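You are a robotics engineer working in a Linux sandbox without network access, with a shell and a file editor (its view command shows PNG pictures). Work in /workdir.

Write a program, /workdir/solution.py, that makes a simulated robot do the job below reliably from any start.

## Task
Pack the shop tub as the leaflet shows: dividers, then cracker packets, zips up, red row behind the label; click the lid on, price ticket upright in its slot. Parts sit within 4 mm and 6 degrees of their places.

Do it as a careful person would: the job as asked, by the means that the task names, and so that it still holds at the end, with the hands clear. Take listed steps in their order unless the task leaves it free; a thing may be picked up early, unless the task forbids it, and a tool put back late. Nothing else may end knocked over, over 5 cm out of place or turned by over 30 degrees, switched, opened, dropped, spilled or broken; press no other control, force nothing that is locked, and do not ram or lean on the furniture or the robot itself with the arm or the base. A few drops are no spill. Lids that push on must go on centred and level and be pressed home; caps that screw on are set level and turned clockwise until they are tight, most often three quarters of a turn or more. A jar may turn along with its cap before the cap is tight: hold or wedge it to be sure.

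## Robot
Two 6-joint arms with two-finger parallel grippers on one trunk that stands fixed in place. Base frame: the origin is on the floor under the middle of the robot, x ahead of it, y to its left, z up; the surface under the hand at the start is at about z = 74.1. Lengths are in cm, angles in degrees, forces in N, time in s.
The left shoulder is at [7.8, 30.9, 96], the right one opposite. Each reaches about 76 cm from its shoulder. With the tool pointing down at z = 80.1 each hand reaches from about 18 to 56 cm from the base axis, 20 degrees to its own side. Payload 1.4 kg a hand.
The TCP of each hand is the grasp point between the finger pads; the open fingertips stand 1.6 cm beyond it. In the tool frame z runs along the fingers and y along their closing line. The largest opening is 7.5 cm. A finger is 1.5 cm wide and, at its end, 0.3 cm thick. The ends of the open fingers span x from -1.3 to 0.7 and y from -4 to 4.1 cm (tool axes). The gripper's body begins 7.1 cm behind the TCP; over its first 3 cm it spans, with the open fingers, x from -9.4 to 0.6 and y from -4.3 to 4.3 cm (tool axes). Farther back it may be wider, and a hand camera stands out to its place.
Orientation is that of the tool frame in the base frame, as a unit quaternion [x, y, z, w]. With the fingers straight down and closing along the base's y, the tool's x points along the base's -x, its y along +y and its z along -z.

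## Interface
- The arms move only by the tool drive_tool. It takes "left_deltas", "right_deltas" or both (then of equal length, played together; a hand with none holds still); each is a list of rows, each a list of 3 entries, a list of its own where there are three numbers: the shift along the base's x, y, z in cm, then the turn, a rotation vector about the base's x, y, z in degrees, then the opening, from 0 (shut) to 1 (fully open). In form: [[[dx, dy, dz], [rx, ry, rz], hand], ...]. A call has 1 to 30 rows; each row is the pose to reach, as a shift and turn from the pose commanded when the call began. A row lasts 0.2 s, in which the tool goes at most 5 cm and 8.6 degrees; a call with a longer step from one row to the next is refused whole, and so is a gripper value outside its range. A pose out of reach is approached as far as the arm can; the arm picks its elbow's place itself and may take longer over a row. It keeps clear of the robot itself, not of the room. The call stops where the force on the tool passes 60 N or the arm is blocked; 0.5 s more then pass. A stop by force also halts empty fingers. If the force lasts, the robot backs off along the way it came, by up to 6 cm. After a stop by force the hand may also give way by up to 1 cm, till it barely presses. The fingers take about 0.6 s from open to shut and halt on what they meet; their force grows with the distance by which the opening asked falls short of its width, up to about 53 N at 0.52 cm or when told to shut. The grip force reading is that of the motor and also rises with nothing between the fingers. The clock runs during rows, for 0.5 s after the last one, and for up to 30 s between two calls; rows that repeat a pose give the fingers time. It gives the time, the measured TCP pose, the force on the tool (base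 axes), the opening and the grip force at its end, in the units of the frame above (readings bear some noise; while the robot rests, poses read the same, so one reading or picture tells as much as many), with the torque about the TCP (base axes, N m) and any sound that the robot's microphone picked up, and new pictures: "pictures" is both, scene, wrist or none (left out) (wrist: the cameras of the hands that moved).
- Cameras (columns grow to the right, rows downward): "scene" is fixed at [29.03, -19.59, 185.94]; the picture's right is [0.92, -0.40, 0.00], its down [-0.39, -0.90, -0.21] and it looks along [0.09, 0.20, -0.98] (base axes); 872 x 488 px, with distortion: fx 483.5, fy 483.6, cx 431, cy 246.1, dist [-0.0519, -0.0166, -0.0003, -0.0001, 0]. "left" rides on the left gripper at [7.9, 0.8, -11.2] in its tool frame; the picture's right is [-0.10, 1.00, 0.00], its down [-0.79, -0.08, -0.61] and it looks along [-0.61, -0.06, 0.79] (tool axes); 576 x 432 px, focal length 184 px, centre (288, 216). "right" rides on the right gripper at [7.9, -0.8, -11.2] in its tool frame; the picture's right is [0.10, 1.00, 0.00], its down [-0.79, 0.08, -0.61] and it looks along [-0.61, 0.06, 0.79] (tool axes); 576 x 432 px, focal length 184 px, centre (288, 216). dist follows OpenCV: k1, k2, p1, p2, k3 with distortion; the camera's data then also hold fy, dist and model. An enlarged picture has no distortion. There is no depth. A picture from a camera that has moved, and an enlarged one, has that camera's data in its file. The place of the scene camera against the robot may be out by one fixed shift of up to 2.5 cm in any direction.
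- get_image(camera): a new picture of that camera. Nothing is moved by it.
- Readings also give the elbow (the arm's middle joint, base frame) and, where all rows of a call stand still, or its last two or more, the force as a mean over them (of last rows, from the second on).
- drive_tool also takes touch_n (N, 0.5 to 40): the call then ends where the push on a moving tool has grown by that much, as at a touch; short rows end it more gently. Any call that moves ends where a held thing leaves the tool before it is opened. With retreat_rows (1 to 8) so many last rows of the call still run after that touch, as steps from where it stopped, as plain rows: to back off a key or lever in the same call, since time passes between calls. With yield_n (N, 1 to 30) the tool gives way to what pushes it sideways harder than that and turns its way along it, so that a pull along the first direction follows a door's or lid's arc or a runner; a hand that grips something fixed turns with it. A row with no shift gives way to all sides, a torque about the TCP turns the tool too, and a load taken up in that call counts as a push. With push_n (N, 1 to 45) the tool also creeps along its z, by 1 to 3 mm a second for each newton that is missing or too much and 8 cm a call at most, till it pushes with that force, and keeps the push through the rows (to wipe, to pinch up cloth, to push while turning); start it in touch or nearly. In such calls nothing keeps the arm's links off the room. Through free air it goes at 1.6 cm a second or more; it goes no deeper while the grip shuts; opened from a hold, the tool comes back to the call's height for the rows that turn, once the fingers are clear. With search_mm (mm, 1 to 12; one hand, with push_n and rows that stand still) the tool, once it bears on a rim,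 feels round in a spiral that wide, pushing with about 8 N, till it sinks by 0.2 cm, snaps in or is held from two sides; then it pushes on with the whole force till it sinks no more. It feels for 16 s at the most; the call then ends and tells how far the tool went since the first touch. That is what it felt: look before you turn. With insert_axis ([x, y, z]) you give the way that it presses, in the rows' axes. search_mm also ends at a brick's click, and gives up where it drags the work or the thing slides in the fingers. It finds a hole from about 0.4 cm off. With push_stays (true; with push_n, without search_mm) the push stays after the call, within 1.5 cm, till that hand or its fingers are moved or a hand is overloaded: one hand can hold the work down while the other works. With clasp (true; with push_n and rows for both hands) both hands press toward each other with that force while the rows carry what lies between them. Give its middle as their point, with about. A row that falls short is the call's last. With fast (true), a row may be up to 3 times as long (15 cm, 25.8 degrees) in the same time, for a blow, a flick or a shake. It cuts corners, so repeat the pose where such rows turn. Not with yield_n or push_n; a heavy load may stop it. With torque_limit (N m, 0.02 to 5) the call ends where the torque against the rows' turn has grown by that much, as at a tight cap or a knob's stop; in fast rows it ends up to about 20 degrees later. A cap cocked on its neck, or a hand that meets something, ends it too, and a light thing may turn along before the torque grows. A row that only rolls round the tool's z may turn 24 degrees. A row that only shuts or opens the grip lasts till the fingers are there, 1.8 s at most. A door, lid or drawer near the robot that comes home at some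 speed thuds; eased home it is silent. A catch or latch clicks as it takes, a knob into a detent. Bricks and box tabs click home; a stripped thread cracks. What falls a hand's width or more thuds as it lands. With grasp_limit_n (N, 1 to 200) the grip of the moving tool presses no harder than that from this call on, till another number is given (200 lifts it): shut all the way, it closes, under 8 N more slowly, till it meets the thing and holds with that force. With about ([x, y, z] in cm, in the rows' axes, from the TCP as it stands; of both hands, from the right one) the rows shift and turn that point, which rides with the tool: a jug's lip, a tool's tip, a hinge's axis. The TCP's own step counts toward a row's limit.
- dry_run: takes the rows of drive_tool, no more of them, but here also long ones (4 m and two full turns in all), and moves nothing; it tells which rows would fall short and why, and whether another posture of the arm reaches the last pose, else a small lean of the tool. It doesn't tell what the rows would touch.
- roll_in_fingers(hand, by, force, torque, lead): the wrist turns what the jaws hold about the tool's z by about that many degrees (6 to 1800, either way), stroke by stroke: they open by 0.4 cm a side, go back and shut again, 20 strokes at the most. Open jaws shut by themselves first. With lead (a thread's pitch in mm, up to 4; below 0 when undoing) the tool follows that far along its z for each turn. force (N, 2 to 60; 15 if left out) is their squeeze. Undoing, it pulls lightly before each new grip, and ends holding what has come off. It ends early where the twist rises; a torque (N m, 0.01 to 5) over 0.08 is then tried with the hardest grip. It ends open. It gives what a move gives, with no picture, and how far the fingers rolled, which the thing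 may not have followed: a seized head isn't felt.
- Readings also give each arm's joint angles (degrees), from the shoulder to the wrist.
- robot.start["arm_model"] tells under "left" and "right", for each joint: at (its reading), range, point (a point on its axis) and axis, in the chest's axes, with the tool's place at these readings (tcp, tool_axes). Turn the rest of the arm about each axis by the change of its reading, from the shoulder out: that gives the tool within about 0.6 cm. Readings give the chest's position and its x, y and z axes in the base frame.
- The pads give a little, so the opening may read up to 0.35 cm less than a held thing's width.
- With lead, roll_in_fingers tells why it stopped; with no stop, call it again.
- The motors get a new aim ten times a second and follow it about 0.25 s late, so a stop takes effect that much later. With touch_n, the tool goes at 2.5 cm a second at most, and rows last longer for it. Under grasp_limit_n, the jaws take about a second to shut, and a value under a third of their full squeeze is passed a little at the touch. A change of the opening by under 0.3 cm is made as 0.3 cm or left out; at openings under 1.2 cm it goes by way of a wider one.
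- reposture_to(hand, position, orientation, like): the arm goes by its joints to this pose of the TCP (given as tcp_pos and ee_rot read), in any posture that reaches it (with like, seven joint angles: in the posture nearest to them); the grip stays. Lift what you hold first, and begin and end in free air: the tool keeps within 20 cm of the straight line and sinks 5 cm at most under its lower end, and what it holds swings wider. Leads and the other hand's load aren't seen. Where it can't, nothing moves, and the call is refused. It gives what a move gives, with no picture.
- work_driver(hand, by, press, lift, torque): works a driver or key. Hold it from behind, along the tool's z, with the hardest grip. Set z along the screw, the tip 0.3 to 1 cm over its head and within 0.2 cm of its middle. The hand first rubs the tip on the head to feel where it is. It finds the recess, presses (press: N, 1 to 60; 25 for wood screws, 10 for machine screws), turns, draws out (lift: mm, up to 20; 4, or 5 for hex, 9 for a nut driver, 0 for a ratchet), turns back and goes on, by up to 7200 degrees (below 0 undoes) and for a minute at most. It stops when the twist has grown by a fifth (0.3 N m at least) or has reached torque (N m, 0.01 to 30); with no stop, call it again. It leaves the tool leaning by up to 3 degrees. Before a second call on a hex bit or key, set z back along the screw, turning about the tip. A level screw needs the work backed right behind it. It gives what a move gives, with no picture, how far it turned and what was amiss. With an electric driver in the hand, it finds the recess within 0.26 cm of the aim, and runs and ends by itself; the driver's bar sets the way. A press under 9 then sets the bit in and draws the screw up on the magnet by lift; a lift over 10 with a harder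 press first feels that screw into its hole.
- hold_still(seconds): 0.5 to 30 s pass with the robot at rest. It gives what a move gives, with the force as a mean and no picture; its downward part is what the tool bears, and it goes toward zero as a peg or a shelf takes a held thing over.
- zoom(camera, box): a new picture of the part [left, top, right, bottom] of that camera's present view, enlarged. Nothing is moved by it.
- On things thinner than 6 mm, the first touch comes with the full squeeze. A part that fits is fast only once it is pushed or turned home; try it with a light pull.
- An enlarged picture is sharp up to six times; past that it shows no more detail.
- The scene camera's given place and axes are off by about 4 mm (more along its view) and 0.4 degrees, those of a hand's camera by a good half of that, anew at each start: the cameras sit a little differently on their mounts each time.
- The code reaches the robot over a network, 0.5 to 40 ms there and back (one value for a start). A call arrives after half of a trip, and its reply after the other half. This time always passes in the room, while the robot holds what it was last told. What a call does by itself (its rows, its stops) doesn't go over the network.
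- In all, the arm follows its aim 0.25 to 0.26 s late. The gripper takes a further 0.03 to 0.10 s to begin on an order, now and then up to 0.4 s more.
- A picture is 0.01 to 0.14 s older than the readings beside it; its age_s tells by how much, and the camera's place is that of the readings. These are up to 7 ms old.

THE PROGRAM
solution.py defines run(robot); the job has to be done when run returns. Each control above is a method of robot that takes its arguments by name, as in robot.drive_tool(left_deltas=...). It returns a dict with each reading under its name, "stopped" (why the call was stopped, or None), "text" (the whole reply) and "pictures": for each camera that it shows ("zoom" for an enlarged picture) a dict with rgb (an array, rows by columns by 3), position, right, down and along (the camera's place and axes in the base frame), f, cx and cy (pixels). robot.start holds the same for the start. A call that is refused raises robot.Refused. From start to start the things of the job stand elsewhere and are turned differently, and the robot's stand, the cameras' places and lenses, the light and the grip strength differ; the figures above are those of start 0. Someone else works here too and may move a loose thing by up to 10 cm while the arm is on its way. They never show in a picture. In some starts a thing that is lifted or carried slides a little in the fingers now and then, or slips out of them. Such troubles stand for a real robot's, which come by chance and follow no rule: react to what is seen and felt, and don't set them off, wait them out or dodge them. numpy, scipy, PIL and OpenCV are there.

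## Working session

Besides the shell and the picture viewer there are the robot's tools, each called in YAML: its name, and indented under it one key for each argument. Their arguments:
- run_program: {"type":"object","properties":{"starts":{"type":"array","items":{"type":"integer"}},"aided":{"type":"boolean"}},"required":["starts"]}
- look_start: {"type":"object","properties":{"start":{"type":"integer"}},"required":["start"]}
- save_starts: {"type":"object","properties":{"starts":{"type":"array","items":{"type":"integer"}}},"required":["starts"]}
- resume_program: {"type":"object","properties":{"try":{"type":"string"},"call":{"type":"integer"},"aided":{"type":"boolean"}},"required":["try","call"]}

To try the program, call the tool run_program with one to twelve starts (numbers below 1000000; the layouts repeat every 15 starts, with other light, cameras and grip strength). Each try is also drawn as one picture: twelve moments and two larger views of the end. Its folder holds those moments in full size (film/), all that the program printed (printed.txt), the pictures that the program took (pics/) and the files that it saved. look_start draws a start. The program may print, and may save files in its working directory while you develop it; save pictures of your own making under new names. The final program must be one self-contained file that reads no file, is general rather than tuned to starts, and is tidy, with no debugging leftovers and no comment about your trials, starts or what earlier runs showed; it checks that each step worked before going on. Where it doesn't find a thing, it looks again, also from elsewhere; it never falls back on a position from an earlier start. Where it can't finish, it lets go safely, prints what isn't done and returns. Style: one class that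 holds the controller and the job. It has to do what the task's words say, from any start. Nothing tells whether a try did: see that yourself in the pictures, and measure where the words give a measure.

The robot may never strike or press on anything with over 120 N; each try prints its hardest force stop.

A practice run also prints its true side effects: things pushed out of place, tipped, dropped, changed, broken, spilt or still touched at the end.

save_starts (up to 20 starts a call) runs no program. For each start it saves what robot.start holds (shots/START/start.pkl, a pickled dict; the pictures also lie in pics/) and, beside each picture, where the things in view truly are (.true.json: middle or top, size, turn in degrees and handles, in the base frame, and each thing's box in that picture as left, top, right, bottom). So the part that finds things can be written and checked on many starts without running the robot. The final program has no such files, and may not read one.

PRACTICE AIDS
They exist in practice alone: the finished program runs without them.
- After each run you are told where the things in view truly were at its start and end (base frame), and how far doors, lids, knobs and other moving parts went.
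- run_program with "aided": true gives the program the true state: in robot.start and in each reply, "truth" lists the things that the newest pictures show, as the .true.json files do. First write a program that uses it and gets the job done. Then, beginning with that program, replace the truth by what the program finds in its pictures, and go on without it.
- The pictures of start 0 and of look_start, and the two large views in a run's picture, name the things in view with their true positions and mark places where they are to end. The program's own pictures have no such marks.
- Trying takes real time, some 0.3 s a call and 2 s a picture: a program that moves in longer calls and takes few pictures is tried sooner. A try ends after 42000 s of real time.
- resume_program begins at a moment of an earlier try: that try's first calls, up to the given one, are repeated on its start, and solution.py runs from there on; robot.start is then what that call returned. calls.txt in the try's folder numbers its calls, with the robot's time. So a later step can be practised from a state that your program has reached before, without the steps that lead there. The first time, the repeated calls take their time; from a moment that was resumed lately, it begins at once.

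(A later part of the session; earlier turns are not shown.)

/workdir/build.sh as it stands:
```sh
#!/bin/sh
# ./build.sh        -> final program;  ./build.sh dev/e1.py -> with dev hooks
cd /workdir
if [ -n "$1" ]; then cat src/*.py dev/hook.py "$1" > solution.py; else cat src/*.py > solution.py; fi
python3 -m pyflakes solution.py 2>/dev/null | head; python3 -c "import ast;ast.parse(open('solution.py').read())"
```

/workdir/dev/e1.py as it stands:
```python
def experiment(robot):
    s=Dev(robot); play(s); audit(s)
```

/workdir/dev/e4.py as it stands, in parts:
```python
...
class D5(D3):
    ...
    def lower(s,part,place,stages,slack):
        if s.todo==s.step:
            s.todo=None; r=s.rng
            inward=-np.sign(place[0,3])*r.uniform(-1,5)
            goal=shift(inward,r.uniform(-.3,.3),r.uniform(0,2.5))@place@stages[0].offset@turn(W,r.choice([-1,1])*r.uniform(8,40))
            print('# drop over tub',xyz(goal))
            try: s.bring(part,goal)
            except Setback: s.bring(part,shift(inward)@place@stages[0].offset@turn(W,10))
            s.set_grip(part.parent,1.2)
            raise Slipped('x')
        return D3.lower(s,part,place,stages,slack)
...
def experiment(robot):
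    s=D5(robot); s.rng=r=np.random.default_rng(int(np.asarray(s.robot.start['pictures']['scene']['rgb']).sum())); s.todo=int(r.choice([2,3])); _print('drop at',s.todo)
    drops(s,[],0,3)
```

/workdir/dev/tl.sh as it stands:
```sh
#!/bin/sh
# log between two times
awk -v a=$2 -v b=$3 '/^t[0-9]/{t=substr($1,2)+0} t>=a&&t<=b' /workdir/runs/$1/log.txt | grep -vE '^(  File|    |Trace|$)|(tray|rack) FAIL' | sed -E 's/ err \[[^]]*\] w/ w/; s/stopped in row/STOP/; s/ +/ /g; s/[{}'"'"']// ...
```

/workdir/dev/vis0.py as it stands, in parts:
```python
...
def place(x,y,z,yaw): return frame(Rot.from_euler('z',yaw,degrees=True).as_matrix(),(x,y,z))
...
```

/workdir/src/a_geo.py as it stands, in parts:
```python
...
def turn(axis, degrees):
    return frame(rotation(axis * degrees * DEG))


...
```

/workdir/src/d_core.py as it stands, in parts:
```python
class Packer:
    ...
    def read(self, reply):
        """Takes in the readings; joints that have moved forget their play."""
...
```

run_program:
  starts: [63,67,57,58,60,61,65,68]
  aided: true

```text
start 63: the program ran to its end; ended at 361 s after 181 calls; force stops 0; side effects: none; picture: runs/153_start63/film.png
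truly, at the start (base frame, cm): shop tub middle [57.9, 5.0, 78.4], turned -95.0 degrees; red cracker packet middle [50.2, -17.9, 78.4], turned -96.0 degrees; red cracker packet middle [60.8, -12.0, 78.4], turned -96.0 degrees; red cracker packet middle [44.5, -24.4, 78.4], turned -96.0 degrees; orange cracker packet middle [46.0, -10.4, 78.4], turned -96.0 degrees; orange cracker packet middle [59.3, -26.0, 78.4], turned -96.0 degrees; orange cracker packet middle [55.1, -18.5, 78.4], turned -96.0 degrees; green cracker packet middle [55.9, -11.5, 78.4], turned -96.0 degrees; green cracker packet middle [45.3, -17.4, 78.4], turned -96.0 degrees; green cracker packet middle [54.4, -25.5, 78.4], turned -96.0 degrees; white cracker packet middle [60.1, -19.0, 78.4], turned -96.0 degrees; white cracker packet middle [51.0, -10.9, 78.4], turned -96.0 degrees; white cracker packet middle [49.5, -24.9, 78.4], turned -96.0 degrees; short divider middle [45.9, 32.4, 76.8], turned -118.0 degrees; short divider middle [48.2, 31.2, 76.8], turned -118.0 degrees; long divider middle [50.4, 30.0, 76.8], turned -118.0 degrees
truly, at the end (base frame, cm): shop tub middle [34.3, -1.3, 78.4], turned -90.0 degrees; red cracker packet middle [50.2, -17.9, 78.4], turned -96.0 degrees; red cracker packet middle [60.8, -12.0, 78.4], turned -96.0 degrees; red cracker packet middle [44.5, -24.4, 78.4], turned -96.0 degrees; orange cracker packet middle [46.0, -10.4, 78.4], turned -96.0 degrees; orange cracker packet middle [59.3, -26.0, 78.4], turned -96.0 degrees; orange cracker packet middle [55.1, -18.5, 78.4], turned -96.0 degrees; green cracker packet middle [55.9, -11.5, 78.4], turned -96.0 degrees; green cracker packet middle [45.3, -17.4, 78.4], turned -96.0 degrees; green cracker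 packet middle [54.4, -25.5, 78.4], turned -96.0 degrees; white cracker packet middle [60.1, -19.0, 78.4], turned -96.0 degrees; white cracker packet middle [51.0, -10.9, 78.4], turned -96.0 degrees; white cracker packet middle [49.5, -24.9, 78.4], turned -96.0 degrees; short divider middle [34.3, -4.5, 76.6], turned 180.0 degrees; short divider middle [34.3, 1.8, 76.6], turned -180.0 degrees; long divider middle [50.4, 30.0, 76.8], turned -118.0 degrees
drop at 3

AUDIT pac12 31.48 y6 t0; div3 33.13 y28 t0;
real 590 s

start 67: the program ran to its end; ended at 1111 s after 511 calls; force stops 0; side effects: none; picture: runs/153_start67/film.png
truly, at the start (base frame, cm): shop tub middle [51.4, 5.0, 78.2], turned -84.0 degrees; red cracker packet middle [43.1, -22.9, 78.2], turned -105.0 degrees; red cracker packet middle [54.0, -18.8, 78.2], turned -105.0 degrees; red cracker packet middle [36.8, -28.1, 78.2], turned -105.0 degrees; orange cracker packet middle [40.3, -15.1, 78.2], turned -105.0 degrees; orange cracker packet middle [50.6, -31.8, 78.2], turned -105.0 degrees; orange cracker packet middle [47.7, -24.1, 78.2], turned -105.0 degrees; green cracker packet middle [49.5, -17.6, 78.2], turned -105.0 degrees; green cracker packet middle [38.6, -21.6, 78.2], turned -105.0 degrees; green cracker packet middle [46.0, -30.6, 78.2], turned -105.0 degrees; white cracker packet middle [52.3, -25.3, 78.2], turned -105.0 degrees; white cracker packet middle [44.9, -16.4, 78.2], turned -105.0 degrees; white cracker packet middle [41.4, -29.4, 78.2], turned -105.0 degrees; short divider middle [40.0, 38.5, 76.7], turned -85.0 degrees; short divider middle [42.5, 38.7, 76.7], turned -85.0 degrees; long divider middle [44.9, 39.0, 76.7], turned -85.0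 degrees
truly, at the end (base frame, cm): shop tub middle [36.0, 1.4, 78.2], turned -89.0 degrees; red cracker packet middle [43.1, -22.9, 78.2], turned -105.0 degrees; red cracker packet middle [54.0, -18.8, 78.2], turned -105.0 degrees; red cracker packet middle [36.8, -28.1, 78.2], turned -105.0 degrees; orange cracker packet middle [40.3, -15.1, 78.2], turned -105.0 degrees; orange cracker packet middle [50.6, -31.8, 78.2], turned -105.0 degrees; orange cracker packet middle [47.7, -24.1, 78.2], turned -105.0 degrees; green cracker packet middle [49.5, -17.6, 78.2], turned -105.0 degrees; green cracker packet middle [38.6, -21.6, 78.2], turned -105.0 degrees; green cracker packet middle [46.0, -30.6, 78.2], turned -105.0 degrees; white cracker packet middle [52.3, -25.3, 78.2], turned -105.0 degrees; white cracker packet middle [44.9, -16.4, 78.2], turned -105.0 degrees; white cracker packet middle [41.4, -29.4, 78.2], turned -105.0 degrees; short divider middle [36.1, -1.7, 76.5], turned 1.0 degrees; short divider middle [36.0, 4.4, 76.5], turned 1.0 degrees; long divider middle [45.3, 39.0, 76.7], turned -85.0 degrees
drop at 2
TIP [-2.73 -0.01  0.09] tilt 90 t 255.5
TIP [0.6  0.01 0.12] tilt 90 t 426.3

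AUDIT pac12 32.09 y16 t0; div3 38.86 y4 t0;
real 1404 s

start 57: the program ran to its end; ended at 348 s after 178 calls; force stops 0; side effects: none; picture: runs/153_start57/film.png
truly, at the start (base frame, cm): shop tub middle [52.6, 11.1, 79.6], turned -80.0 degrees; red cracker packet middle [53.4, -13.5, 79.6], turned -93.0 degrees; red cracker packet middle [63.2, -7.2, 79.6], turned -93.0 degrees; red cracker packet middle [48.3, -20.1, 79.6], turned -93.0 degrees; orange cracker packet middle [48.9, -6.6, 79.6], turned -93.0 degrees; orange cracker packet middle [62.6, -20.7, 79.6], turned -93.0 degrees; orange cracker packet middle [58.1, -13.7, 79.6], turned -93.0 degrees; green cracker packet middle [58.4, -7.0, 79.6], turned -93.0 degrees; green cracker packet middle [48.6, -13.3, 79.6], turned -93.0 degrees; green cracker packet middle [57.8, -20.5, 79.6], turned -93.0 degrees; white cracker packet middle [62.9, -14.0, 79.6], turned -93.0 degrees; white cracker packet middle [53.7, -6.8, 79.6], turned -93.0 degrees; white cracker packet middle [53.1, -20.3, 79.6], turned -93.0 degrees; short divider middle [38.2, 49.0, 78.1], turned -87.0 degrees; short divider middle [40.7, 49.1, 78.1], turned -87.0 degrees; long divider middle [43.1, 49.2, 78.1], turned -87.0 degrees
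truly, at the end (base frame, cm): shop tub middle [36.2, -1.0, 79.6], turned -91.0 degrees; red cracker packet middle [53.4, -13.5, 79.6], turned -93.0 degrees; red cracker packet middle [63.2, -7.2, 79.6], turned -93.0 degrees; red cracker packet middle [48.3, -20.1, 79.6], turned -93.0 degrees; orange cracker packet middle [48.9, -6.6, 79.6], turned -93.0 degrees; orange cracker packet middle [62.6, -20.7, 79.6], turned -93.0 degrees; orange cracker packet middle [58.1, -13.7, 79.6], turned -93.0 degrees; green cracker packet middle [58.4, -7.0, 79.6], turned -93.0 degrees; green cracker packet middle [48.6, -13.3, 79.6], turned -93.0 degrees; green cracker packet middle [57.8, -20.5, 79.6], turned -93.0 degrees; white cracker packet middle [62.9, -14.0, 79.6], turned -93.0 degrees; white cracker packet middle [53.7, -6.8, 79.6], turned -93.0 degrees; white cracker packet middle [53.1, -20.3, 79.6], turned -93.0 degrees; short divider middle [36.1, -4.0, 77.9], turned -1.0 degrees; short divider middle [36.2, 2.0, 77.9], turned 180.0 degrees; long divider middle [43.0, 49.2, 78.1], turned -87.0 degrees
drop at 2

AUDIT pac12 31.98 y2 t0; div3 51.34 y4 t0;
real 614 s

start 58: the program ran to its end; ended at 343 s after 176 calls; force stops 0; side effects: none; picture: runs/153_start58/film.png
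truly, at the start (base frame, cm): shop tub middle [51.0, 13.4, 78.6], turned -70.0 degrees; red cracker packet middle [52.2, -12.2, 78.6], turned -95.0 degrees; red cracker packet middle [62.2, -6.4, 78.6], turned -95.0 degrees; red cracker packet middle [46.9, -18.4, 78.6], turned -95.0 degrees; orange cracker packet middle [48.1, -5.1, 78.6], turned -95.0 degrees; orange cracker packet middle [60.9, -19.7, 78.6], turned -95.0 degrees; orange cracker packet middle [56.9, -12.6, 78.6], turned -95.0 degrees; green cracker packet middle [57.5, -5.9, 78.6], turned -95.0 degrees; green cracker packet middle [47.5, -11.7, 78.6], turned -95.0 degrees; green cracker packet middle [56.2, -19.3, 78.6], turned -95.0 degrees; white cracker packet middle [61.6, -13.1, 78.6], turned -95.0 degrees; white cracker packet middle [52.8, -5.5, 78.6], turned -95.0 degrees; white cracker packet middle [51.5, -18.8, 78.6], turned -95.0 degrees; short divider middle [39.7, 33.7, 77.0], turned -65.0 degrees; short divider middle [41.9, 34.7, 77.0], turned -65.0 degrees; long divider middle [44.1, 35.8, 77.0], turned -65.0 degrees
truly, at the end (base frame, cm): shop tub middle [36.7, 0.9, 78.6], turned -90.0 degrees; red cracker packet middle [52.2, -12.2, 78.6], turned -95.0 degrees; red cracker packet middle [62.2, -6.4, 78.6], turned -95.0 degrees; red cracker packet middle [46.9, -18.4, 78.6], turned -95.0 degrees; orange cracker packet middle [48.1, -5.1, 78.6], turned -95.0 degrees; orange cracker packet middle [60.9, -19.7, 78.6], turned -95.0 degrees; orange cracker packet middle [56.9, -12.6, 78.6], turned -95.0 degrees; green cracker packet middle [57.5, -5.9, 78.6], turned -95.0 degrees; green cracker packet middle [47.5, -11.7, 78.6], turned -95.0 degrees; green cracker packet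 middle [56.2, -19.3, 78.6], turned -95.0 degrees; white cracker packet middle [61.6, -13.1, 78.6], turned -95.0 degrees; white cracker packet middle [52.8, -5.5, 78.6], turned -95.0 degrees; white cracker packet middle [51.5, -18.8, 78.6], turned -95.0 degrees; short divider middle [36.8, -2.1, 76.8], turned 0.0 degrees; short divider middle [36.7, 3.9, 76.8], turned 0.0 degrees; long divider middle [44.1, 35.8, 77.0], turned -65.0 degrees
drop at 2

AUDIT pac12 30.57 y5 t0; div3 36.13 y25 t0;
real 596 s

start 60: the program ran to its end; ended at 791 s after 353 calls; force stops 0; side effects: none; picture: runs/153_start60/film.png
truly, at the start (base frame, cm): shop tub middle [52.2, 3.5, 78.8], turned -78.0 degrees; red cracker packet middle [49.8, -26.6, 78.8], turned -62.0 degrees; red cracker packet middle [55.0, -16.4, 78.8], turned -62.0 degrees; red cracker packet middle [48.8, -34.6, 78.8], turned -62.0 degrees; orange cracker packet middle [42.7, -22.9, 78.8], turned -62.0 degrees; orange cracker packet middle [61.1, -28.1, 78.8], turned -62.0 degrees; orange cracker packet middle [53.9, -24.4, 78.8], turned -62.0 degrees; green cracker packet middle [50.9, -18.6, 78.8], turned -62.0 degrees; green cracker packet middle [45.7, -28.7, 78.8], turned -62.0 degrees; green cracker packet middle [57.0, -30.3, 78.8], turned -62.0 degrees; white cracker packet middle [58.0, -22.3, 78.8], turned -62.0 degrees; white cracker packet middle [46.8, -20.8, 78.8], turned -62.0 degrees; white cracker packet middle [52.9, -32.4, 78.8], turned -62.0 degrees; short divider middle [42.7, 33.9, 77.2], turned -127.0 degrees; short divider middle [44.6, 32.5, 77.2], turned -127.0 degrees; long divider middle [46.5, 31.0, 77.2], turned -127.0 degrees
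truly, at the end (base frame, cm): shop tub middle [39.2, -0.9, 78.8], turned -91.0 degrees; red cracker packet middle [49.8, -26.6, 78.8], turned -62.0 degrees; red cracker packet middle [55.0, -16.4, 78.8], turned -62.0 degrees; red cracker packet middle [48.8, -34.6, 78.8], turned -62.0 degrees; orange cracker packet middle [42.7, -22.9, 78.8], turned -62.0 degrees; orange cracker packet middle [61.1, -28.1, 78.8], turned -62.0 degrees; orange cracker packet middle [53.9, -24.4, 78.8], turned -62.0 degrees; green cracker packet middle [50.9, -18.6, 78.8], turned -62.0 degrees; green cracker packet middle [45.7, -28.7, 78.8], turned -62.0 degrees; green cracker packet middle [57.0, -30.3, 78.8], turned -62.0 degrees; white cracker packet middle [58.0, -22.3, 78.8], turned -62.0 degrees; white cracker packet middle [46.8, -20.8, 78.8], turned -62.0 degrees; white cracker packet middle [52.9, -32.4, 78.8], turned -62.0 degrees; short divider middle [39.1, -3.9, 77.0], turned -1.0 degrees; short divider middle [39.2, 2.1, 77.0], turned 179.0 degrees; long divider middle [46.6, 31.0, 77.2], turned -127.0 degrees
drop at 2
TIP [-2.08  0.15  0.09] tilt 90 t 262.3

AUDIT pac12 32.95 y29 t0; div3 33.61 y36 t0;
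real 1109 s

start 61: the program ran to its end; ended at 394 s after 196 calls; force stops 0; side effects: none; picture: runs/153_start61/film.png
truly, at the start (base frame, cm): shop tub middle [57.2, 0.9, 78.8], turned -120.0 degrees; red cracker packet middle [51.0, -24.9, 78.8], turned -131.0 degrees; red cracker packet middle [62.4, -26.0, 78.8], turned -131.0 degrees; red cracker packet middle [43.1, -26.9, 78.8], turned -131.0 degrees; orange cracker packet middle [51.8, -16.9, 78.8], turned -131.0 degrees; orange cracker packet middle [53.7, -36.1, 78.8], turned -131.0 degrees; orange cracker packet middle [54.5, -28.0, 78.8], turned -131.0 degrees; green cracker packet middle [58.8, -23.0, 78.8], turned -131.0 degrees; green cracker packet middle [47.4, -21.9, 78.8], turned -131.0 degrees; green cracker packet middle [50.2, -33.0, 78.8], turned -131.0 degrees; white cracker packet middle [58.1, -31.0, 78.8], turned -131.0 degrees; white cracker packet middle [55.3, -19.9, 78.8], turned -131.0 degrees; white cracker packet middle [46.7, -30.0, 78.8], turned -131.0 degrees; short divider middle [49.9, 27.1, 77.3], turned -83.0 degrees; short divider middle [52.3, 27.4, 77.3], turned -83.0 degrees; long divider middle [54.7, 27.6, 77.3], turned -83.0 degrees
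truly, at the end (base frame, cm): shop tub middle [38.3, -1.9, 78.8], turned -90.0 degrees; red cracker packet middle [51.0, -24.9, 78.8], turned -131.0 degrees; red cracker packet middle [62.4, -26.0, 78.8], turned -131.0 degrees; red cracker packet middle [43.1, -26.9, 78.8], turned -131.0 degrees; orange cracker packet middle [51.8, -16.9, 78.8], turned -131.0 degrees; orange cracker packet middle [53.7, -36.1, 78.8], turned -131.0 degrees; orange cracker packet middle [54.5, -28.0, 78.8], turned -131.0 degrees; green cracker packet middle [58.8, -23.0, 78.8], turned -131.0 degrees; green cracker packet middle [47.4, -21.9, 78.8], turned -131.0 degrees; green cracker packet middle [50.2, -33.0, 78.8], turned -131.0 degrees; white cracker packet middle [58.1, -31.0, 78.8], turned -131.0 degrees; white cracker packet middle [55.3, -19.9, 78.8], turned -131.0 degrees; white cracker packet middle [46.7, -30.0, 78.8], turned -131.0 degrees; short divider middle [38.3, -4.9, 77.1], turned 0.0 degrees; short divider middle [38.3, 1.0, 77.1], turned 0.0 degrees; long divider middle [54.7, 27.7, 77.3], turned -83.0 degrees
drop at 3

AUDIT pac12 34.83 y41 t0; div3 33.74 y7 t0;
real 635 s

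start 65: the program ran to its end; ended at 623 s after 300 calls; force stops 0; side effects: none; picture: runs/153_start65/film.png
truly, at the start (base frame, cm): shop tub middle [56.7, -12.3, 79.4], turned -128.0 degrees; red cracker packet middle [40.5, -39.0, 79.4], turned -72.0 degrees; red cracker packet middle [47.8, -29.2, 79.4], turned -72.0 degrees; red cracker packet middle [37.9, -47.2, 79.4], turned -72.0 degrees; orange cracker packet middle [33.6, -33.8, 79.4], turned -72.0 degrees; orange cracker packet middle [52.2, -42.7, 79.4], turned -72.0 degrees; orange cracker packet middle [45.3, -37.5, 79.4], turned -72.0 degrees; green cracker packet middle [43.1, -30.7, 79.4], turned -72.0 degrees; green cracker packet middle [35.8, -40.5, 79.4], turned -72.0 degrees; green cracker packet middle [47.4, -44.2, 79.4], turned -72.0 degrees; white cracker packet middle [50.0, -35.9, 79.4], turned -72.0 degrees; white cracker packet middle [38.4, -32.2, 79.4], turned -72.0 degrees; white cracker packet middle [42.7, -45.7, 79.4], turned -72.0 degrees; short divider middle [46.0, 25.1, 77.7], turned -128.0 degrees; short divider middle [48.1, 23.5, 77.7], turned -128.0 degrees; long divider middle [50.1, 21.9, 77.7], turned -128.0 degrees
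truly, at the end (base frame, cm): shop tub middle [37.4, -0.5, 79.4], turned -89.0 degrees; red cracker packet middle [40.5, -39.0, 79.4], turned -72.0 degrees; red cracker packet middle [47.8, -29.2, 79.4], turned -72.0 degrees; red cracker packet middle [37.9, -47.2, 79.4], turned -72.0 degrees; orange cracker packet middle [33.6, -33.8, 79.4], turned -72.0 degrees; orange cracker packet middle [52.2, -42.7, 79.4], turned -72.0 degrees; orange cracker packet middle [45.3, -37.5, 79.4], turned -72.0 degrees; green cracker packet middle [43.1, -30.7, 79.4], turned -72.0 degrees; green cracker packet middle [35.8, -40.5, 79.4], turned -72.0 degrees; green cracker packet middle [47.4, -44.2, 79.4], turned -72.0 degrees; white cracker packet middle [50.0, -35.9, 79.4], turned -72.0 degrees; white cracker packet middle [38.4, -32.2, 79.4], turned -72.0 degrees; white cracker packet middle [42.7, -45.7, 79.4], turned -72.0 degrees; short divider middle [37.4, -3.6, 77.5], turned 1.0 degrees; short divider middle [37.4, 2.7, 77.5], turned -179.0 degrees; long divider middle [50.1, 21.8, 77.7], turned -128.0 degrees
drop at 2
TIP [2.9  1.68 0.09] tilt 90 t 264.5

AUDIT pac12 39.28 y17 t0; div3 23.51 y39 t0;
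real 903 s

start 68: the program ran to its end; ended at 352 s after 181 calls; force stops 0; side effects: none; picture: runs/153_start68/film.png
truly, at the start (base frame, cm): shop tub middle [53.6, -8.3, 78.6], turned -115.0 degrees; red cracker packet middle [47.3, -33.0, 78.6], turned -92.0 degrees; red cracker packet middle [57.4, -26.5, 78.6], turned -92.0 degrees; red cracker packet middle [42.2, -39.7, 78.6], turned -92.0 degrees; orange cracker packet middle [42.8, -25.9, 78.6], turned -92.0 degrees; orange cracker packet middle [56.8, -40.3, 78.6], turned -92.0 degrees; orange cracker packet middle [52.2, -33.2, 78.6], turned -92.0 degrees; green cracker packet middle [52.5, -26.3, 78.6], turned -92.0 degrees; green cracker packet middle [42.5, -32.8, 78.6], turned -92.0 degrees; green cracker packet middle [51.9, -40.1, 78.6], turned -92.0 degrees; white cracker packet middle [57.1, -33.4, 78.6], turned -92.0 degrees; white cracker packet middle [47.6, -26.1, 78.6], turned -92.0 degrees; white cracker packet middle [47.0, -39.9, 78.6], turned -92.0 degrees; short divider middle [55.2, 31.1, 77.0], turned -123.0 degrees; short divider middle [57.3, 29.7, 77.0], turned -123.0 degrees; long divider middle [59.4, 28.3, 77.0], turned -123.0 degrees
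truly, at the end (base frame, cm): shop tub middle [37.2, -0.7, 78.6], turned -90.0 degrees; red cracker packet middle [47.3, -33.0, 78.6], turned -92.0 degrees; red cracker packet middle [57.4, -26.5, 78.6], turned -92.0 degrees; red cracker packet middle [42.2, -39.7, 78.6], turned -92.0 degrees; orange cracker packet middle [42.8, -25.9, 78.6], turned -92.0 degrees; orange cracker packet middle [56.8, -40.3, 78.6], turned -92.0 degrees; orange cracker packet middle [52.2, -33.2, 78.6], turned -92.0 degrees; green cracker packet middle [52.5, -26.3, 78.6], turned -92.0 degrees; green cracker packet middle [42.5, -32.8, 78.6], turned -92.0 degrees; green cracker packet middle [51.9, -40.1, 78.6], turned -92.0 degrees; white cracker packet middle [57.1, -33.4, 78.6], turned -92.0 degrees; white cracker packet middle [47.6, -26.1, 78.6], turned -92.0 degrees; white cracker packet middle [47.0, -39.9, 78.6], turned -92.0 degrees; short divider middle [37.2, -3.8, 76.8], turned 180.0 degrees; short divider middle [37.2, 2.4, 76.8], turned 0.0 degrees; long divider middle [59.2, 28.5, 77.0], turned -123.0 degrees
drop at 3

AUDIT pac12 38.83 y2 t0; div3 34.32 y33 t3;
real 584 s
```

```bash
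cd /workdir; for r in 67 60; do echo "== $r"; grep -E "^(#|TIP|SLIP|SETB|=== |SAVED)" runs/153_start$r/log.txt | grep -v "SAVED s0" | cut -c1-170; done
```

```text
== 67
=== STEP 0 finding the things
=== STEP 1 fetching the tub
=== STEP 2 short divider
# drop over tub [ -1.67   0.04  12.03 121.76]
SLIP at step 2 short divider t 124.3 [35.83  2.53 85.94 31.75]
SAVED slip69 t 124.3 call 69
# made out short divider v 39 [35.5  3.5 74.5] yaw 50 tilt 89 M 1.11 flip 1.11 next 0.00 93s
# made out short divider v 47 [35.5  3.4 74.5] yaw 50 tilt 88 M 1.11 flip 1.11 next 0.00 90s
SAVED hunted114 t 255.5 call 114
# truth err [-0.   0.1 -0.4] yaw 50.0 tilt 90 
# safest risk 67.4 ('left', 'cost 1.45 op 6.3', array([ 4. , -1.8,  2.6]), 'z', array([ 0.17,  0.2 , -0.97])) 3s
TIP [-2.73 -0.01  0.09] tilt 90 t 255.5
SAVED tip121 t 255.5 call 121
SLIP at step 2 short divider t 255.5 [37.51  1.71 74.1  49.58]
SAVED slip121 t 255.5 call 121
# made out short divider v 60 [51.6  7.4 74.5] yaw -114 tilt 89 M 1.11 flip 1.11 next 0.00 44s
# made out short divider v 68 [51.6  7.3 74.5] yaw 66 tilt 88 M 1.11 flip 1.11 next 0.00 27s
SAVED hunted190 t 426.3 call 190
# truth err [-0.   0.  -0.4] yaw 66.0 tilt 90 
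# safest risk 61.3 ('left', 'cost 1.20 op 6.3', array([-4.4, -1.5,  2.6]), 'z', array([ 0., -0., -1.])) 1s
TIP [0.6  0.01 0.12] tilt 90 t 426.3
SAVED tip195 t 426.3 call 195
SLIP at step 2 short divider t 426.3 [54.01  6.23 74.1  65.76]
SAVED slip195 t 426.3 call 195
# made out short divider v 81 [38.9  4.2 74.1] yaw 135 tilt 90 M 1.13 flip 1.13 next 0.00 31s
# made out short divider v 89 [38.9  4.1 74.1] yaw -45 tilt 90 M 1.13 flip 1.13 next 0.00 25s
SAVED hunted269 t 614.0 call 269
# truth err [-0.2  0.2 -0. ] yaw 136.0 tilt 90 
# safest risk 6.0 ('right', 'cost 1.20 op 6.3', array([-4.4, -1.5,  2.6]), 'z', array([ 0.,  0., -1.])) 5s
# make_room True
# made out short divider v 100 [38.9  4.2 74.2] yaw -45 tilt 91 M 1.13 flip 1.13 next 0.00 27s
# made out short divider v 108 [38.8  4.1 74.1] yaw -44 tilt 90 M 1.13 flip 1.13 next 0.00 26s
SAVED hunted332 t 761.7 call 332
# truth err [-0.1  0.3 -0. ] yaw 136.0 tilt 90 
# safest risk 6.0 ('left', 'cost 1.20 op 6.3', array([-4.4, -1.5,  2.6]), 'z', array([-0., -0., -1.])) 1s
# make_room False
SLIP at step 2 short divider t 811.7 [42.5  16.4  74.01 89.95]
SAVED slip364 t 811.7 call 364
# made out short divider v 119 [40.2 16.5 74.1] yaw 91 tilt 89 M 1.13 flip 1.13 next 0.00 29s
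# made out short divider v 127 [40.2 16.5 74.1] yaw 91 tilt 89 M 1.13 flip 1.13 next 0.00 26s
SAVED hunted410 t 945.8 call 410
# truth err [0.  0.5 0. ] yaw -88.0 tilt 90 
# safest risk 0.0 ('left', 'cost 1.45 op 6.3', array([-4.8, -1.8,  2.6]), 'z', array([-0.  ,  0.26, -0.97])) 0s
=== STEP 3 short divider
== 60
=== STEP 0 finding the things
=== STEP 1 fetching the tub
=== STEP 2 short divider
# drop over tub [  -0.6    -0.01   11.62 -128.16]
SLIP at step 2 short divider t 126.9 [ 37.25  -0.37  85.68 142.85]
SAVED slip67 t 126.9 call 67
# made out short divider v 39 [37.3  1.2 74.5] yaw 129 tilt 91 M 1.11 flip 1.11 next 0.00 90s
# made out short divider v 47 [37.3  1.1 74.5] yaw 129 tilt 90 M 1.12 flip 1.12 next 0.00 81s
SAVED hunted111 t 262.3 call 111
# truth err [-0.1 -0.  -0.4] yaw 129.0 tilt 90 
# safest risk 62.9 ('left', 'cost 1.45 op 6.3', array([4. , 1.8, 2.6]), 'z', array([-0.16,  0.2 , -0.97])) 2s
TIP [-2.08  0.15  0.09] tilt 90 t 262.3
SAVED tip118 t 262.3 call 118
SLIP at step 2 short divider t 262.3 [ 35.23  -0.52  74.1  128.9 ]
SAVED slip118 t 262.3 call 118
# made out short divider v 60 [33.8  2.1 74.2] yaw 134 tilt 90 M 1.13 flip 1.13 next 0.00 53s
# made out short divider v 68 [33.8  2.1 74.2] yaw -45 tilt 90 M 1.13 flip 1.13 next 0.00 27s
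SAVED hunted193 t 463.4 call 193
# truth err [-0.   0.3  0.1] yaw 135.0 tilt 90 
# safest risk 0.0 ('right', 'cost 1.45 op 6.3', array([-4.8,  1.8,  2.6]), 'z', array([ 0.18, -0.18, -0.97])) 14s
SLIP at step 2 short divider t 568.8 [ 38.56  -1.32  88.24 175.99]
SAVED slip244 t 568.8 call 244
# made out short divider v 87 [37.9 -0.4 76.6] yaw 176 tilt 32 M 1.05 flip 1.05 next 0.00 27s
# made out short divider v 95 [37.9 -0.3 76.7] yaw 175 tilt 32 M 1.05 flip 1.05 next 0.00 23s
SAVED hunted288 t 697.1 call 288
# truth err [0.  0.1 0.1] yaw -4.0 tilt 32 
# safest risk 0.0 ('left', 'cost 0.80 op 1.7', array([0., 0., 5.]), 'z', array([ 0.23, -0.22, -0.95])) 2s
=== STEP 3 short divider
```

View /workdir/runs/153_start67/film.png

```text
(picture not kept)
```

```bash
cd /workdir && sh dev/tl.sh 153_start67 255 330 | cut -c1-190 | tail -32; echo; sh dev/tl.sh 153_start67 426 520 | cut -c1-190 | tail -16
```

```text
t289.4 l [51.89 14.61 82.94] w 2.57 g 0.1 F [-0.1 0.7 0.9] touch_n: 12
t291.4 l [51.94 14.67 82.97] w 0.25 g 35.7 F [0.1 0.4 0.5] L 40
t294.7 l [51.9 14.52 85.47] w 0.0 g 45.7 F [-0.2 0.5 0.9]
t296.2 l [51.96 14.7 82.86] w 0.0 g 45.4 F [-0.8 -0.2 0.5] touch_n: 8
t297.5 l [52.06 14.58 83.05] w 2.6 g 0.0 F [0.2 0.8 1.3]
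t299.2 l [52. 14.79 91.85] w 2.6 g 0.1 F [0.1 0.1 -0.8]
 v052 l JOLT tub ok sc 0.56 n 38 sur 0.6 d [-0.36 0.58 -0.1 -0.1 0.17 1.44]
t302.7 r [28.05 -46.85 105.9 ] w 1.18 g 0.1 F [0.1 0.5 -0.6]
t308.4 l [45.87 9.53 98.15] w 7.5 g 0.0 F [-1.7 0.2 0. ]
t309.1 l [45.87 9.53 98.16] w 7.5 g 0.2 F [-0.5 0.7 0. ]
 v053 l track tray ok sc 1.00 n 46 sur 0.5 d [-0.2 0.14 -0.1 0.02 0.14 0.17]
 v053 l track rack ok sc 0.80 n 92 sur 0.3 d [0.01 0.08 0.01 0.01 0. -0.63]
 v053 l track tub FAIL sc 0.50 n 111 sur 3.8 d [0.1 -0.29 -0.05 -0.17 -0.03 -1.1 ]
t311.4 l [42.6 11.1 98.05] w 7.5 g 0.0 F [1.3 -0.9 0.2]
 v054 l track tray ok sc 1.00 n 66 sur 0.4 d [-0.12 0.1 -0.05 0.03 0.08 0.11]
 v054 l track rack ok sc 0.85 n 99 sur 0.1 d [-0.02 -0. 0.02 -0. 0. -0.02]
 v054 l JOLT tub ok sc 0.58 n 129 sur 3.4 d [-0.67 -0.26 -0.02 -0.11 -0. -1.2 ]
t315.6 l [44.59 10.67 105.56] w 7.5 g 0.0 F [-1.9 1. -1. ]
t316.4 l [44.59 10.68 105.58] w 7.5 g 0.2 F [-0.8 -0.1 -0.7]
 v055 l track tray ok sc 1.00 n 147 sur 0.1 d [-0. -0.04 0.02 0.02 0. -0.08]
 v055 l JOLT tub ok sc 0.90 n 200 sur 22.2 d [-1.82 0.03 -0.11 -0.13 -0.01 -0.04]
t318.6 l [41.45 12.21 105.4 ] w 7.5 g 0.0 F [0.8 0.1 0.3]
 v056 l track tray ok sc 0.99 n 139 sur 0.9 d [-0.21 0.11 -0.06 0.09 0.16 0.06]
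 v056 l track tub ok sc 0.85 n 188 sur 1.3 d [-0.06 -0.03 -0.03 -0.08 -0.03 0.05]
t321.5 l [45.45 7.6 98.59] w 7.5 g 0.0 F [0.4 -0.5 0.2]
t322.2 l [45.45 7.6 98.59] w 7.5 g 0.0 F [-0.3 -0.4 0.1]
 v057 l track tray ok sc 1.00 n 136 sur 0.1 d [-0.04 0.01 0.01 0.05 0.04 -0.05]
 v057 l track tub ok sc 0.92 n 204 sur 0.8 d [0.04 -0.03 -0.03 -0. 0.01 0.05]
t324.5 l [42.27 9.43 98.41] w 7.5 g 0.0 F [2. -1.1 1.2]
 v058 l track tray ok sc 1.00 n 143 sur 0.2 d [-0.01 0.07 0.09 0.11 -0.02 -0. ]
 v058 l track tub ok sc 0.88 n 194 sur 0.1 d [-0. -0.01 0.01 0. -0.02 0.02]
t329.9 l [43.93 5.72 99.49] w 7.5 g 0.0 F [-1.3 0.8 -0.1]

 v077 l track tub ok sc 0.83 n 135 sur 0.2 d [0.01 -0.01 -0.04 -0.06 -0.03 -0.01]
t507.2 l [30.19 4.92 98.4 ] w 7.5 g 0.1 F [0.7 -1.2 0. ]
t508.0 l [30.18 4.92 98.41] w 7.5 g 0.2 F [0.2 -0.8 -0.1]
 v078 l track tray ok sc 0.99 n 168 sur 0.4 d [0.11 0.08 0.19 0.15 -0.13 -0.05]
 v078 l track tub ok sc 0.84 n 161 sur 0.5 d [0.06 0.02 -0.03 -0. -0.01 -0.06]
t510.1 l [27.82 7.47 98.41] w 7.5 g 0.1 F [1.2 -0.6 0.5]
 v079 l track tray ok sc 0.98 n 146 sur 0.3 d [-0.09 0.07 0. 0.03 0.03 0.09]
 v079 l track tub ok sc 0.82 n 163 sur 0.4 d [0.04 0.02 -0.01 -0.01 0. -0.06]
t515.1 l [29.74 1.94 98.72] w 7.5 g 0.1 F [-0.4 0.8 0.1]
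t515.8 l [29.74 1.94 98.72] w 7.5 g 0.0 F [-0.7 0.7 -0.4]
 v080 l track tray ok sc 0.94 n 185 sur 1.3 d [0.29 -0. 0.26 0.17 -0.23 -0.23]
 v080 l track tub ok sc 0.85 n 98 sur 0.1 d [0. -0. -0.01 -0.03 -0. -0.02]
t518.5 l [27.55 4.65 98.54] w 7.5 g 0.1 F [0.8 -0.9 0.2]
 v081 l track tray ok sc 0.98 n 180 sur 0.5 d [0.06 0.12 0.21 0.17 -0.12 0.01]
 v081 l track tub ok sc 0.84 n 105 sur 0.1 d [0.01 -0.01 -0.01 -0. 0. -0.01]
# made out short divider v 81 [38.9 4.2 74.1] yaw 135 tilt 90 M 1.13 flip 1.13 next 0.00 31s
```

```bash
cd /workdir; sh dev/tl.sh 153_start67 255 296 | cut -c1-190 | head -40; grep -n "^t29[0-9]" runs/153_start67/log.txt | cut -c1-220
```

```text
t255.5 l [27.97 46.92 106.22] w 1.18 g 0.1 F [0. -0.4 0.3]
SAVED hunted114 t 255.5 call 114
# truth err [-0. 0.1 -0.4] yaw 50.0 tilt 90 
 miss [2. 4.03 -0.23 -83.85 -38.81 38.58] own [0. 0. 0. 0. 0. 0.]
 miss [-2. -4.03 -0.23 -45.3 97.89 -97.85] own [0. 0. 0. 0. 0. 0.]
# safest risk 67.4 (left, cost 1.45 op 6.3, array([4. , -1.8, 2.6]), z, array([0.17, 0.2 , -0.97])) 3s
TIP [-2.73 -0.01 0.09] tilt 90 t 255.5
SAVED tip121 t 255.5 call 121
SLIP at step 2 short divider t 255.5 [37.51 1.71 74.1 49.58]
NoneType: None
SAVED slip121 t 255.5 call 121
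t259.3 r [27.89 -25.32 106.1 ] w 1.18 g 0.0 F [1. -0.4 0.5]
t264.4 l [35.48 10.12 87.9 ] w 2.57 g 0.0 F [-0.5 1.6 0.1]
 v048 l track tub ok sc 0.88 n 190 sur 1.1 d [-0.03 -0.16 -0.14 -0.22 0.13 0.01]
t266.3 l [35.51 10.15 85.48] w 2.57 g 0.1 F [-1.1 0.4 0.4]
t267.8 l [35.49 10.06 82.96] w 2.57 g 0.0 F [-0.3 0.4 0. ] touch_n: 12
t270.1 l [35.5 10.08 82.92] w 0.25 g 30.1 F [-0.2 -0.1 -0.1] L 30
t274.2 l [50.71 14.58 82.99] w 0.25 g 30.4 F [-1. 0.6 -0.7]
t275.3 l [50.76 14.5 83.06] w 2.57 g 0.0 F [-0.2 0.2 -0.7]
t277.0 l [50.85 14.59 91.76] w 2.57 g 0.0 F [-2.1 0.8 -0.7]
 v049 l track tub ok sc 0.92 n 203 sur 0.6 d [-0.12 -0.05 -0.18 -0.25 0.16 0.18]
 v050 r track tub ok sc 0.90 n 200 sur 1.1 d [-0.23 -0.3 -0.12 -0.17 0.13 0.18]
t286.4 l [52.3 14.67 88.04] w 2.57 g 0.1 F [0.2 -0.2 1. ]
 v051 l JOLT tub ok sc 0.97 n 79 sur 1.2 d [0.14 -0.34 -0.02 -0.17 -0.01 0.52]
t287.9 l [51.98 14.64 85.5 ] w 2.57 g 0.0 F [-0.7 0.7 0.4]
t289.4 l [51.89 14.61 82.94] w 2.57 g 0.1 F [-0.1 0.7 0.9] touch_n: 12
t291.4 l [51.94 14.67 82.97] w 0.25 g 35.7 F [0.1 0.4 0.5] L 40
t294.7 l [51.9 14.52 85.47] w 0.0 g 45.7 F [-0.2 0.5 0.9]
183:t291.4 l [51.94 14.67 82.97] err [ 0.04  0.06  0.03 -0.35 -0.51  0.14] w 0.25 g 35.7 F [0.1 0.4 0.5] {'grasp_limit_n': 40}  thud
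184:t294.7 l [51.9  14.52 85.47] err [-0.05 -0.09  0.03 -0.22 -0.11 -0.15] w 0.0 g 45.7 F [-0.2  0.5  0.9]   thud
185:t296.2 l [51.96 14.7  82.86] err [ 0.02  0.08 -0.08 -0.13 -0.11 -0.09] w 0.0 g 45.4 F [-0.8 -0.2  0.5] {'touch_n': 8}  thud
186:t297.5 l [52.06 14.58 83.05] err [ 0.09 -0.11  0.18  0.   -0.41 -0.16] w 2.6 g 0.0 F [0.2 0.8 1.3]   thud
187:t299.2 l [52.   14.79 91.85] err [-0.06  0.2  -0.19  0.32  0.43  0.12] w 2.6 g 0.1 F [ 0.1  0.1 -0.8]   thud
```

```bash
cd /workdir && python3 - <<'E'
s=open('dev/e4.py').read()
s=s.replace("inward=-np.sign(place[0,3])*r.uniform(-1,5)","inward=-np.sign(place[0,3])*r.uniform(-1,.5)").replace("r.uniform(8,40))","r.uniform(35,70))@turn(U,r.choice([-1,1])*r.uniform(3,10))").replace("int(r.choice([2,3]))","3")
open('dev/e4.py','w').write(s)
E
./build.sh dev/e4.py; rm -rf runs/153_*/pics runs/153_*/v* runs/153_*/o[0-9]* runs/153_*/hunt[0-9]*; du -sh .
```

```text
4.4G	.
```

run_program:
  starts: [63,57,58,64]
  aided: true

```text
start 63: the program ran to its end; ended at 1414 s after 641 calls; force stops 0; side effects: none; picture: runs/154_start63/film.png
truly, at the start (base frame, cm): shop tub middle [57.9, 5.0, 78.4], turned -95.0 degrees; red cracker packet middle [50.2, -17.9, 78.4], turned -96.0 degrees; red cracker packet middle [60.8, -12.0, 78.4], turned -96.0 degrees; red cracker packet middle [44.5, -24.4, 78.4], turned -96.0 degrees; orange cracker packet middle [46.0, -10.4, 78.4], turned -96.0 degrees; orange cracker packet middle [59.3, -26.0, 78.4], turned -96.0 degrees; orange cracker packet middle [55.1, -18.5, 78.4], turned -96.0 degrees; green cracker packet middle [55.9, -11.5, 78.4], turned -96.0 degrees; green cracker packet middle [45.3, -17.4, 78.4], turned -96.0 degrees; green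 cracker packet middle [54.4, -25.5, 78.4], turned -96.0 degrees; white cracker packet middle [60.1, -19.0, 78.4], turned -96.0 degrees; white cracker packet middle [51.0, -10.9, 78.4], turned -96.0 degrees; white cracker packet middle [49.5, -24.9, 78.4], turned -96.0 degrees; short divider middle [45.9, 32.4, 76.8], turned -118.0 degrees; short divider middle [48.2, 31.2, 76.8], turned -118.0 degrees; long divider middle [50.4, 30.0, 76.8], turned -118.0 degrees
truly, at the end (base frame, cm): shop tub middle [58.4, 5.1, 80.3], turned -95.0 degrees; red cracker packet middle [56.4, -15.9, 78.4], turned -118.0 degrees; red cracker packet middle [68.4, -14.4, 78.4], turned -118.0 degrees; red cracker packet middle [48.6, -19.8, 78.4], turned -118.0 degrees; orange cracker packet middle [55.6, -8.0, 78.4], turned -118.0 degrees; orange cracker packet middle [61.8, -26.8, 78.4], turned -118.0 degrees; orange cracker packet middle [60.7, -18.3, 78.4], turned -118.0 degrees; green cracker packet middle [64.1, -12.1, 78.4], turned -118.0 degrees; green cracker packet middle [52.0, -13.6, 78.4], turned -118.0 degrees; green cracker packet middle [57.4, -24.5, 78.4], turned -118.0 degrees; white cracker packet middle [65.1, -20.6, 78.4], turned -118.0 degrees; white cracker packet middle [59.7, -9.7, 78.4], turned -118.0 degrees; white cracker packet middle [53.0, -22.1, 78.4], turned -118.0 degrees; short divider middle [41.8, 19.6, 73.5], turned 120.0 degrees; short divider middle [37.3, -5.0, 73.5], turned -117.0 degrees; long divider middle [50.5, 30.0, 76.8], turned -118.0 degrees
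drop at 3
TIP [-4.46 -0.92  2.71] tilt 28 t 295.3
3:1276s FAIL
AUDIT pac12 25.71 y23 t12; div3 24.57 y35 t90;
real 1647 s

start 57: the program ran to its end; ended at 1022 s after 472 calls; force stops 0; side effects: none; picture: runs/154_start57/film.png
truly, at the start (base frame, cm): shop tub middle [52.6, 11.1, 79.6], turned -80.0 degrees; red cracker packet middle [53.4, -13.5, 79.6], turned -93.0 degrees; red cracker packet middle [63.2, -7.2, 79.6], turned -93.0 degrees; red cracker packet middle [48.3, -20.1, 79.6], turned -93.0 degrees; orange cracker packet middle [48.9, -6.6, 79.6], turned -93.0 degrees; orange cracker packet middle [62.6, -20.7, 79.6], turned -93.0 degrees; orange cracker packet middle [58.1, -13.7, 79.6], turned -93.0 degrees; green cracker packet middle [58.4, -7.0, 79.6], turned -93.0 degrees; green cracker packet middle [48.6, -13.3, 79.6], turned -93.0 degrees; green cracker packet middle [57.8, -20.5, 79.6], turned -93.0 degrees; white cracker packet middle [62.9, -14.0, 79.6], turned -93.0 degrees; white cracker packet middle [53.7, -6.8, 79.6], turned -93.0 degrees; white cracker packet middle [53.1, -20.3, 79.6], turned -93.0 degrees; short divider middle [38.2, 49.0, 78.1], turned -87.0 degrees; short divider middle [40.7, 49.1, 78.1], turned -87.0 degrees; long divider middle [43.1, 49.2, 78.1], turned -87.0 degrees
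truly, at the end (base frame, cm): shop tub middle [35.8, -1.1, 79.6], turned -89.0 degrees; red cracker packet middle [53.4, -13.5, 79.6], turned -93.0 degrees; red cracker packet middle [63.2, -7.2, 79.6], turned -93.0 degrees; red cracker packet middle [48.3, -20.1, 79.6], turned -93.0 degrees; orange cracker packet middle [48.9, -6.6, 79.6], turned -93.0 degrees; orange cracker packet middle [62.6, -20.7, 79.6], turned -93.0 degrees; orange cracker packet middle [58.1, -13.7, 79.6], turned -93.0 degrees; green cracker packet middle [58.4, -7.0, 79.6], turned -93.0 degrees; green cracker packet middle [48.6, -13.3, 79.6], turned -93.0 degrees; green cracker packet middle [57.8, -20.5, 79.6], turned -93.0 degrees; white cracker packet middle [62.9, -14.0, 79.6], turned -93.0 degrees; white cracker packet middle [53.7, -6.8, 79.6], turned -93.0 degrees; white cracker packet middle [53.1, -20.3, 79.6], turned -93.0 degrees; short divider middle [35.9, -4.1, 77.9], turned 1.0 degrees; short divider middle [35.7, 1.9, 77.9], turned -179.0 degrees; long divider middle [43.1, 49.2, 78.1], turned -88.0 degrees
drop at 3
TIP [-3.09 -0.62  0.1 ] tilt 90 t 302.4

AUDIT pac12 32.08 y4 t0; div3 51.23 y1 t0;
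real 1279 s

start 58: the program ran to its end; ended at 1363 s after 618 calls; force stops 0; side effects: none; picture: runs/154_start58/film.png
truly, at the start (base frame, cm): shop tub middle [51.0, 13.4, 78.6], turned -70.0 degrees; red cracker packet middle [52.2, -12.2, 78.6], turned -95.0 degrees; red cracker packet middle [62.2, -6.4, 78.6], turned -95.0 degrees; red cracker packet middle [46.9, -18.4, 78.6], turned -95.0 degrees; orange cracker packet middle [48.1, -5.1, 78.6], turned -95.0 degrees; orange cracker packet middle [60.9, -19.7, 78.6], turned -95.0 degrees; orange cracker packet middle [56.9, -12.6, 78.6], turned -95.0 degrees; green cracker packet middle [57.5, -5.9, 78.6], turned -95.0 degrees; green cracker packet middle [47.5, -11.7, 78.6], turned -95.0 degrees; green cracker packet middle [56.2, -19.3, 78.6], turned -95.0 degrees; white cracker packet middle [61.6, -13.1, 78.6], turned -95.0 degrees; white cracker packet middle [52.8, -5.5, 78.6], turned -95.0 degrees; white cracker packet middle [51.5, -18.8, 78.6], turned -95.0 degrees; short divider middle [39.7, 33.7, 77.0], turned -65.0 degrees; short divider middle [41.9, 34.7, 77.0], turned -65.0 degrees; long divider middle [44.1, 35.8, 77.0], turned -65.0 degrees
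truly, at the end (base frame, cm): shop tub middle [35.9, 1.1, 78.6], turned -89.0 degrees; red cracker packet middle [52.2, -12.2, 78.6], turned -95.0 degrees; red cracker packet middle [62.2, -6.4, 78.6], turned -95.0 degrees; red cracker packet middle [46.9, -18.4, 78.6], turned -95.0 degrees; orange cracker packet middle [48.1, -5.1, 78.6], turned -95.0 degrees; orange cracker packet middle [60.9, -19.7, 78.6], turned -95.0 degrees; orange cracker packet middle [56.9, -12.6, 78.6], turned -95.0 degrees; green cracker packet middle [57.5, -5.9, 78.6], turned -95.0 degrees; green cracker packet middle [47.5, -11.7, 78.6], turned -95.0 degrees; green cracker packet middle [56.2, -19.3, 78.6], turned -95.0 degrees; white cracker packet middle [61.6, -13.1, 78.6], turned -95.0 degrees; white cracker packet middle [52.8, -5.5, 78.6], turned -95.0 degrees; white cracker packet middle [51.5, -18.8, 78.6], turned -95.0 degrees; short divider middle [23.0, 13.1, 74.0], turned 16.0 degrees; short divider middle [35.8, 4.1, 76.8], turned 2.0 degrees; long divider middle [44.2, 35.8, 77.0], turned -65.0 degrees
drop at 3
TIP [-3.06 -0.61  0.09] tilt 90 t 301.9
TIP [-2.76 -0.63  0.14] tilt 90 t 621.2
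3:1221s FAIL
AUDIT pac12 31.31 y6 t0; div3 36.04 y24 t90;
real 1601 s

start 64: the program ran to its end; ended at 1151 s after 539 calls; force stops 0; side effects: none; picture: runs/154_start64/film.png
truly, at the start (base frame, cm): shop tub middle [53.6, -2.4, 78.6], turned -71.0 degrees; red cracker packet middle [53.7, -30.5, 78.6], turned -60.0 degrees; red cracker packet middle [58.5, -19.9, 78.6], turned -60.0 degrees; red cracker packet middle [53.0, -38.7, 78.6], turned -60.0 degrees; orange cracker packet middle [46.3, -27.1, 78.6], turned -60.0 degrees; orange cracker packet middle [65.3, -31.5, 78.6], turned -60.0 degrees; orange cracker packet middle [57.8, -28.1, 78.6], turned -60.0 degrees; green cracker packet middle [54.5, -22.3, 78.6], turned -60.0 degrees; green cracker packet middle [49.7, -32.9, 78.6], turned -60.0 degrees; green cracker packet middle [61.2, -33.9, 78.6], turned -60.0 degrees; white cracker packet middle [61.9, -25.7, 78.6], turned -60.0 degrees; white cracker packet middle [50.4, -24.7, 78.6], turned -60.0 degrees; white cracker packet middle [57.1, -36.3, 78.6], turned -60.0 degrees; short divider middle [42.9, 23.7, 77.1], turned -74.0 degrees; short divider middle [45.3, 24.4, 77.1], turned -74.0 degrees; long divider middle [47.7, 25.1, 77.1], turned -74.0 degrees
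truly, at the end (base frame, cm): shop tub middle [37.9, -1.4, 78.6], turned -90.0 degrees; red cracker packet middle [53.7, -30.5, 78.6], turned -60.0 degrees; red cracker packet middle [58.5, -19.9, 78.6], turned -60.0 degrees; red cracker packet middle [53.0, -38.7, 78.6], turned -60.0 degrees; orange cracker packet middle [46.3, -27.1, 78.6], turned -60.0 degrees; orange cracker packet middle [65.3, -31.5, 78.6], turned -60.0 degrees; orange cracker packet middle [57.8, -28.1, 78.6], turned -60.0 degrees; green cracker packet middle [54.5, -22.3, 78.6], turned -60.0 degrees; green cracker packet middle [49.7, -32.9, 78.6], turned -60.0 degrees; green cracker packet middle [61.2, -33.9, 78.6], turned -60.0 degrees; white cracker packet middle [61.9, -25.7, 78.6], turned -60.0 degrees; white cracker packet middle [50.4, -24.7, 78.6], turned -60.0 degrees; white cracker packet middle [57.1, -36.3, 78.6], turned -60.0 degrees; short divider middle [38.0, -4.5, 76.9], turned -180.0 degrees; short divider middle [38.0, 1.5, 76.9], turned -180.0 degrees; long divider middle [47.7, 25.2, 77.1], turned -74.0 degrees
drop at 3
TIP [-4.73  0.83  2.75] tilt 24 t 307.7

AUDIT pac12 38.39 y30 t0; div3 28.11 y16 t0;
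real 1415 s
```

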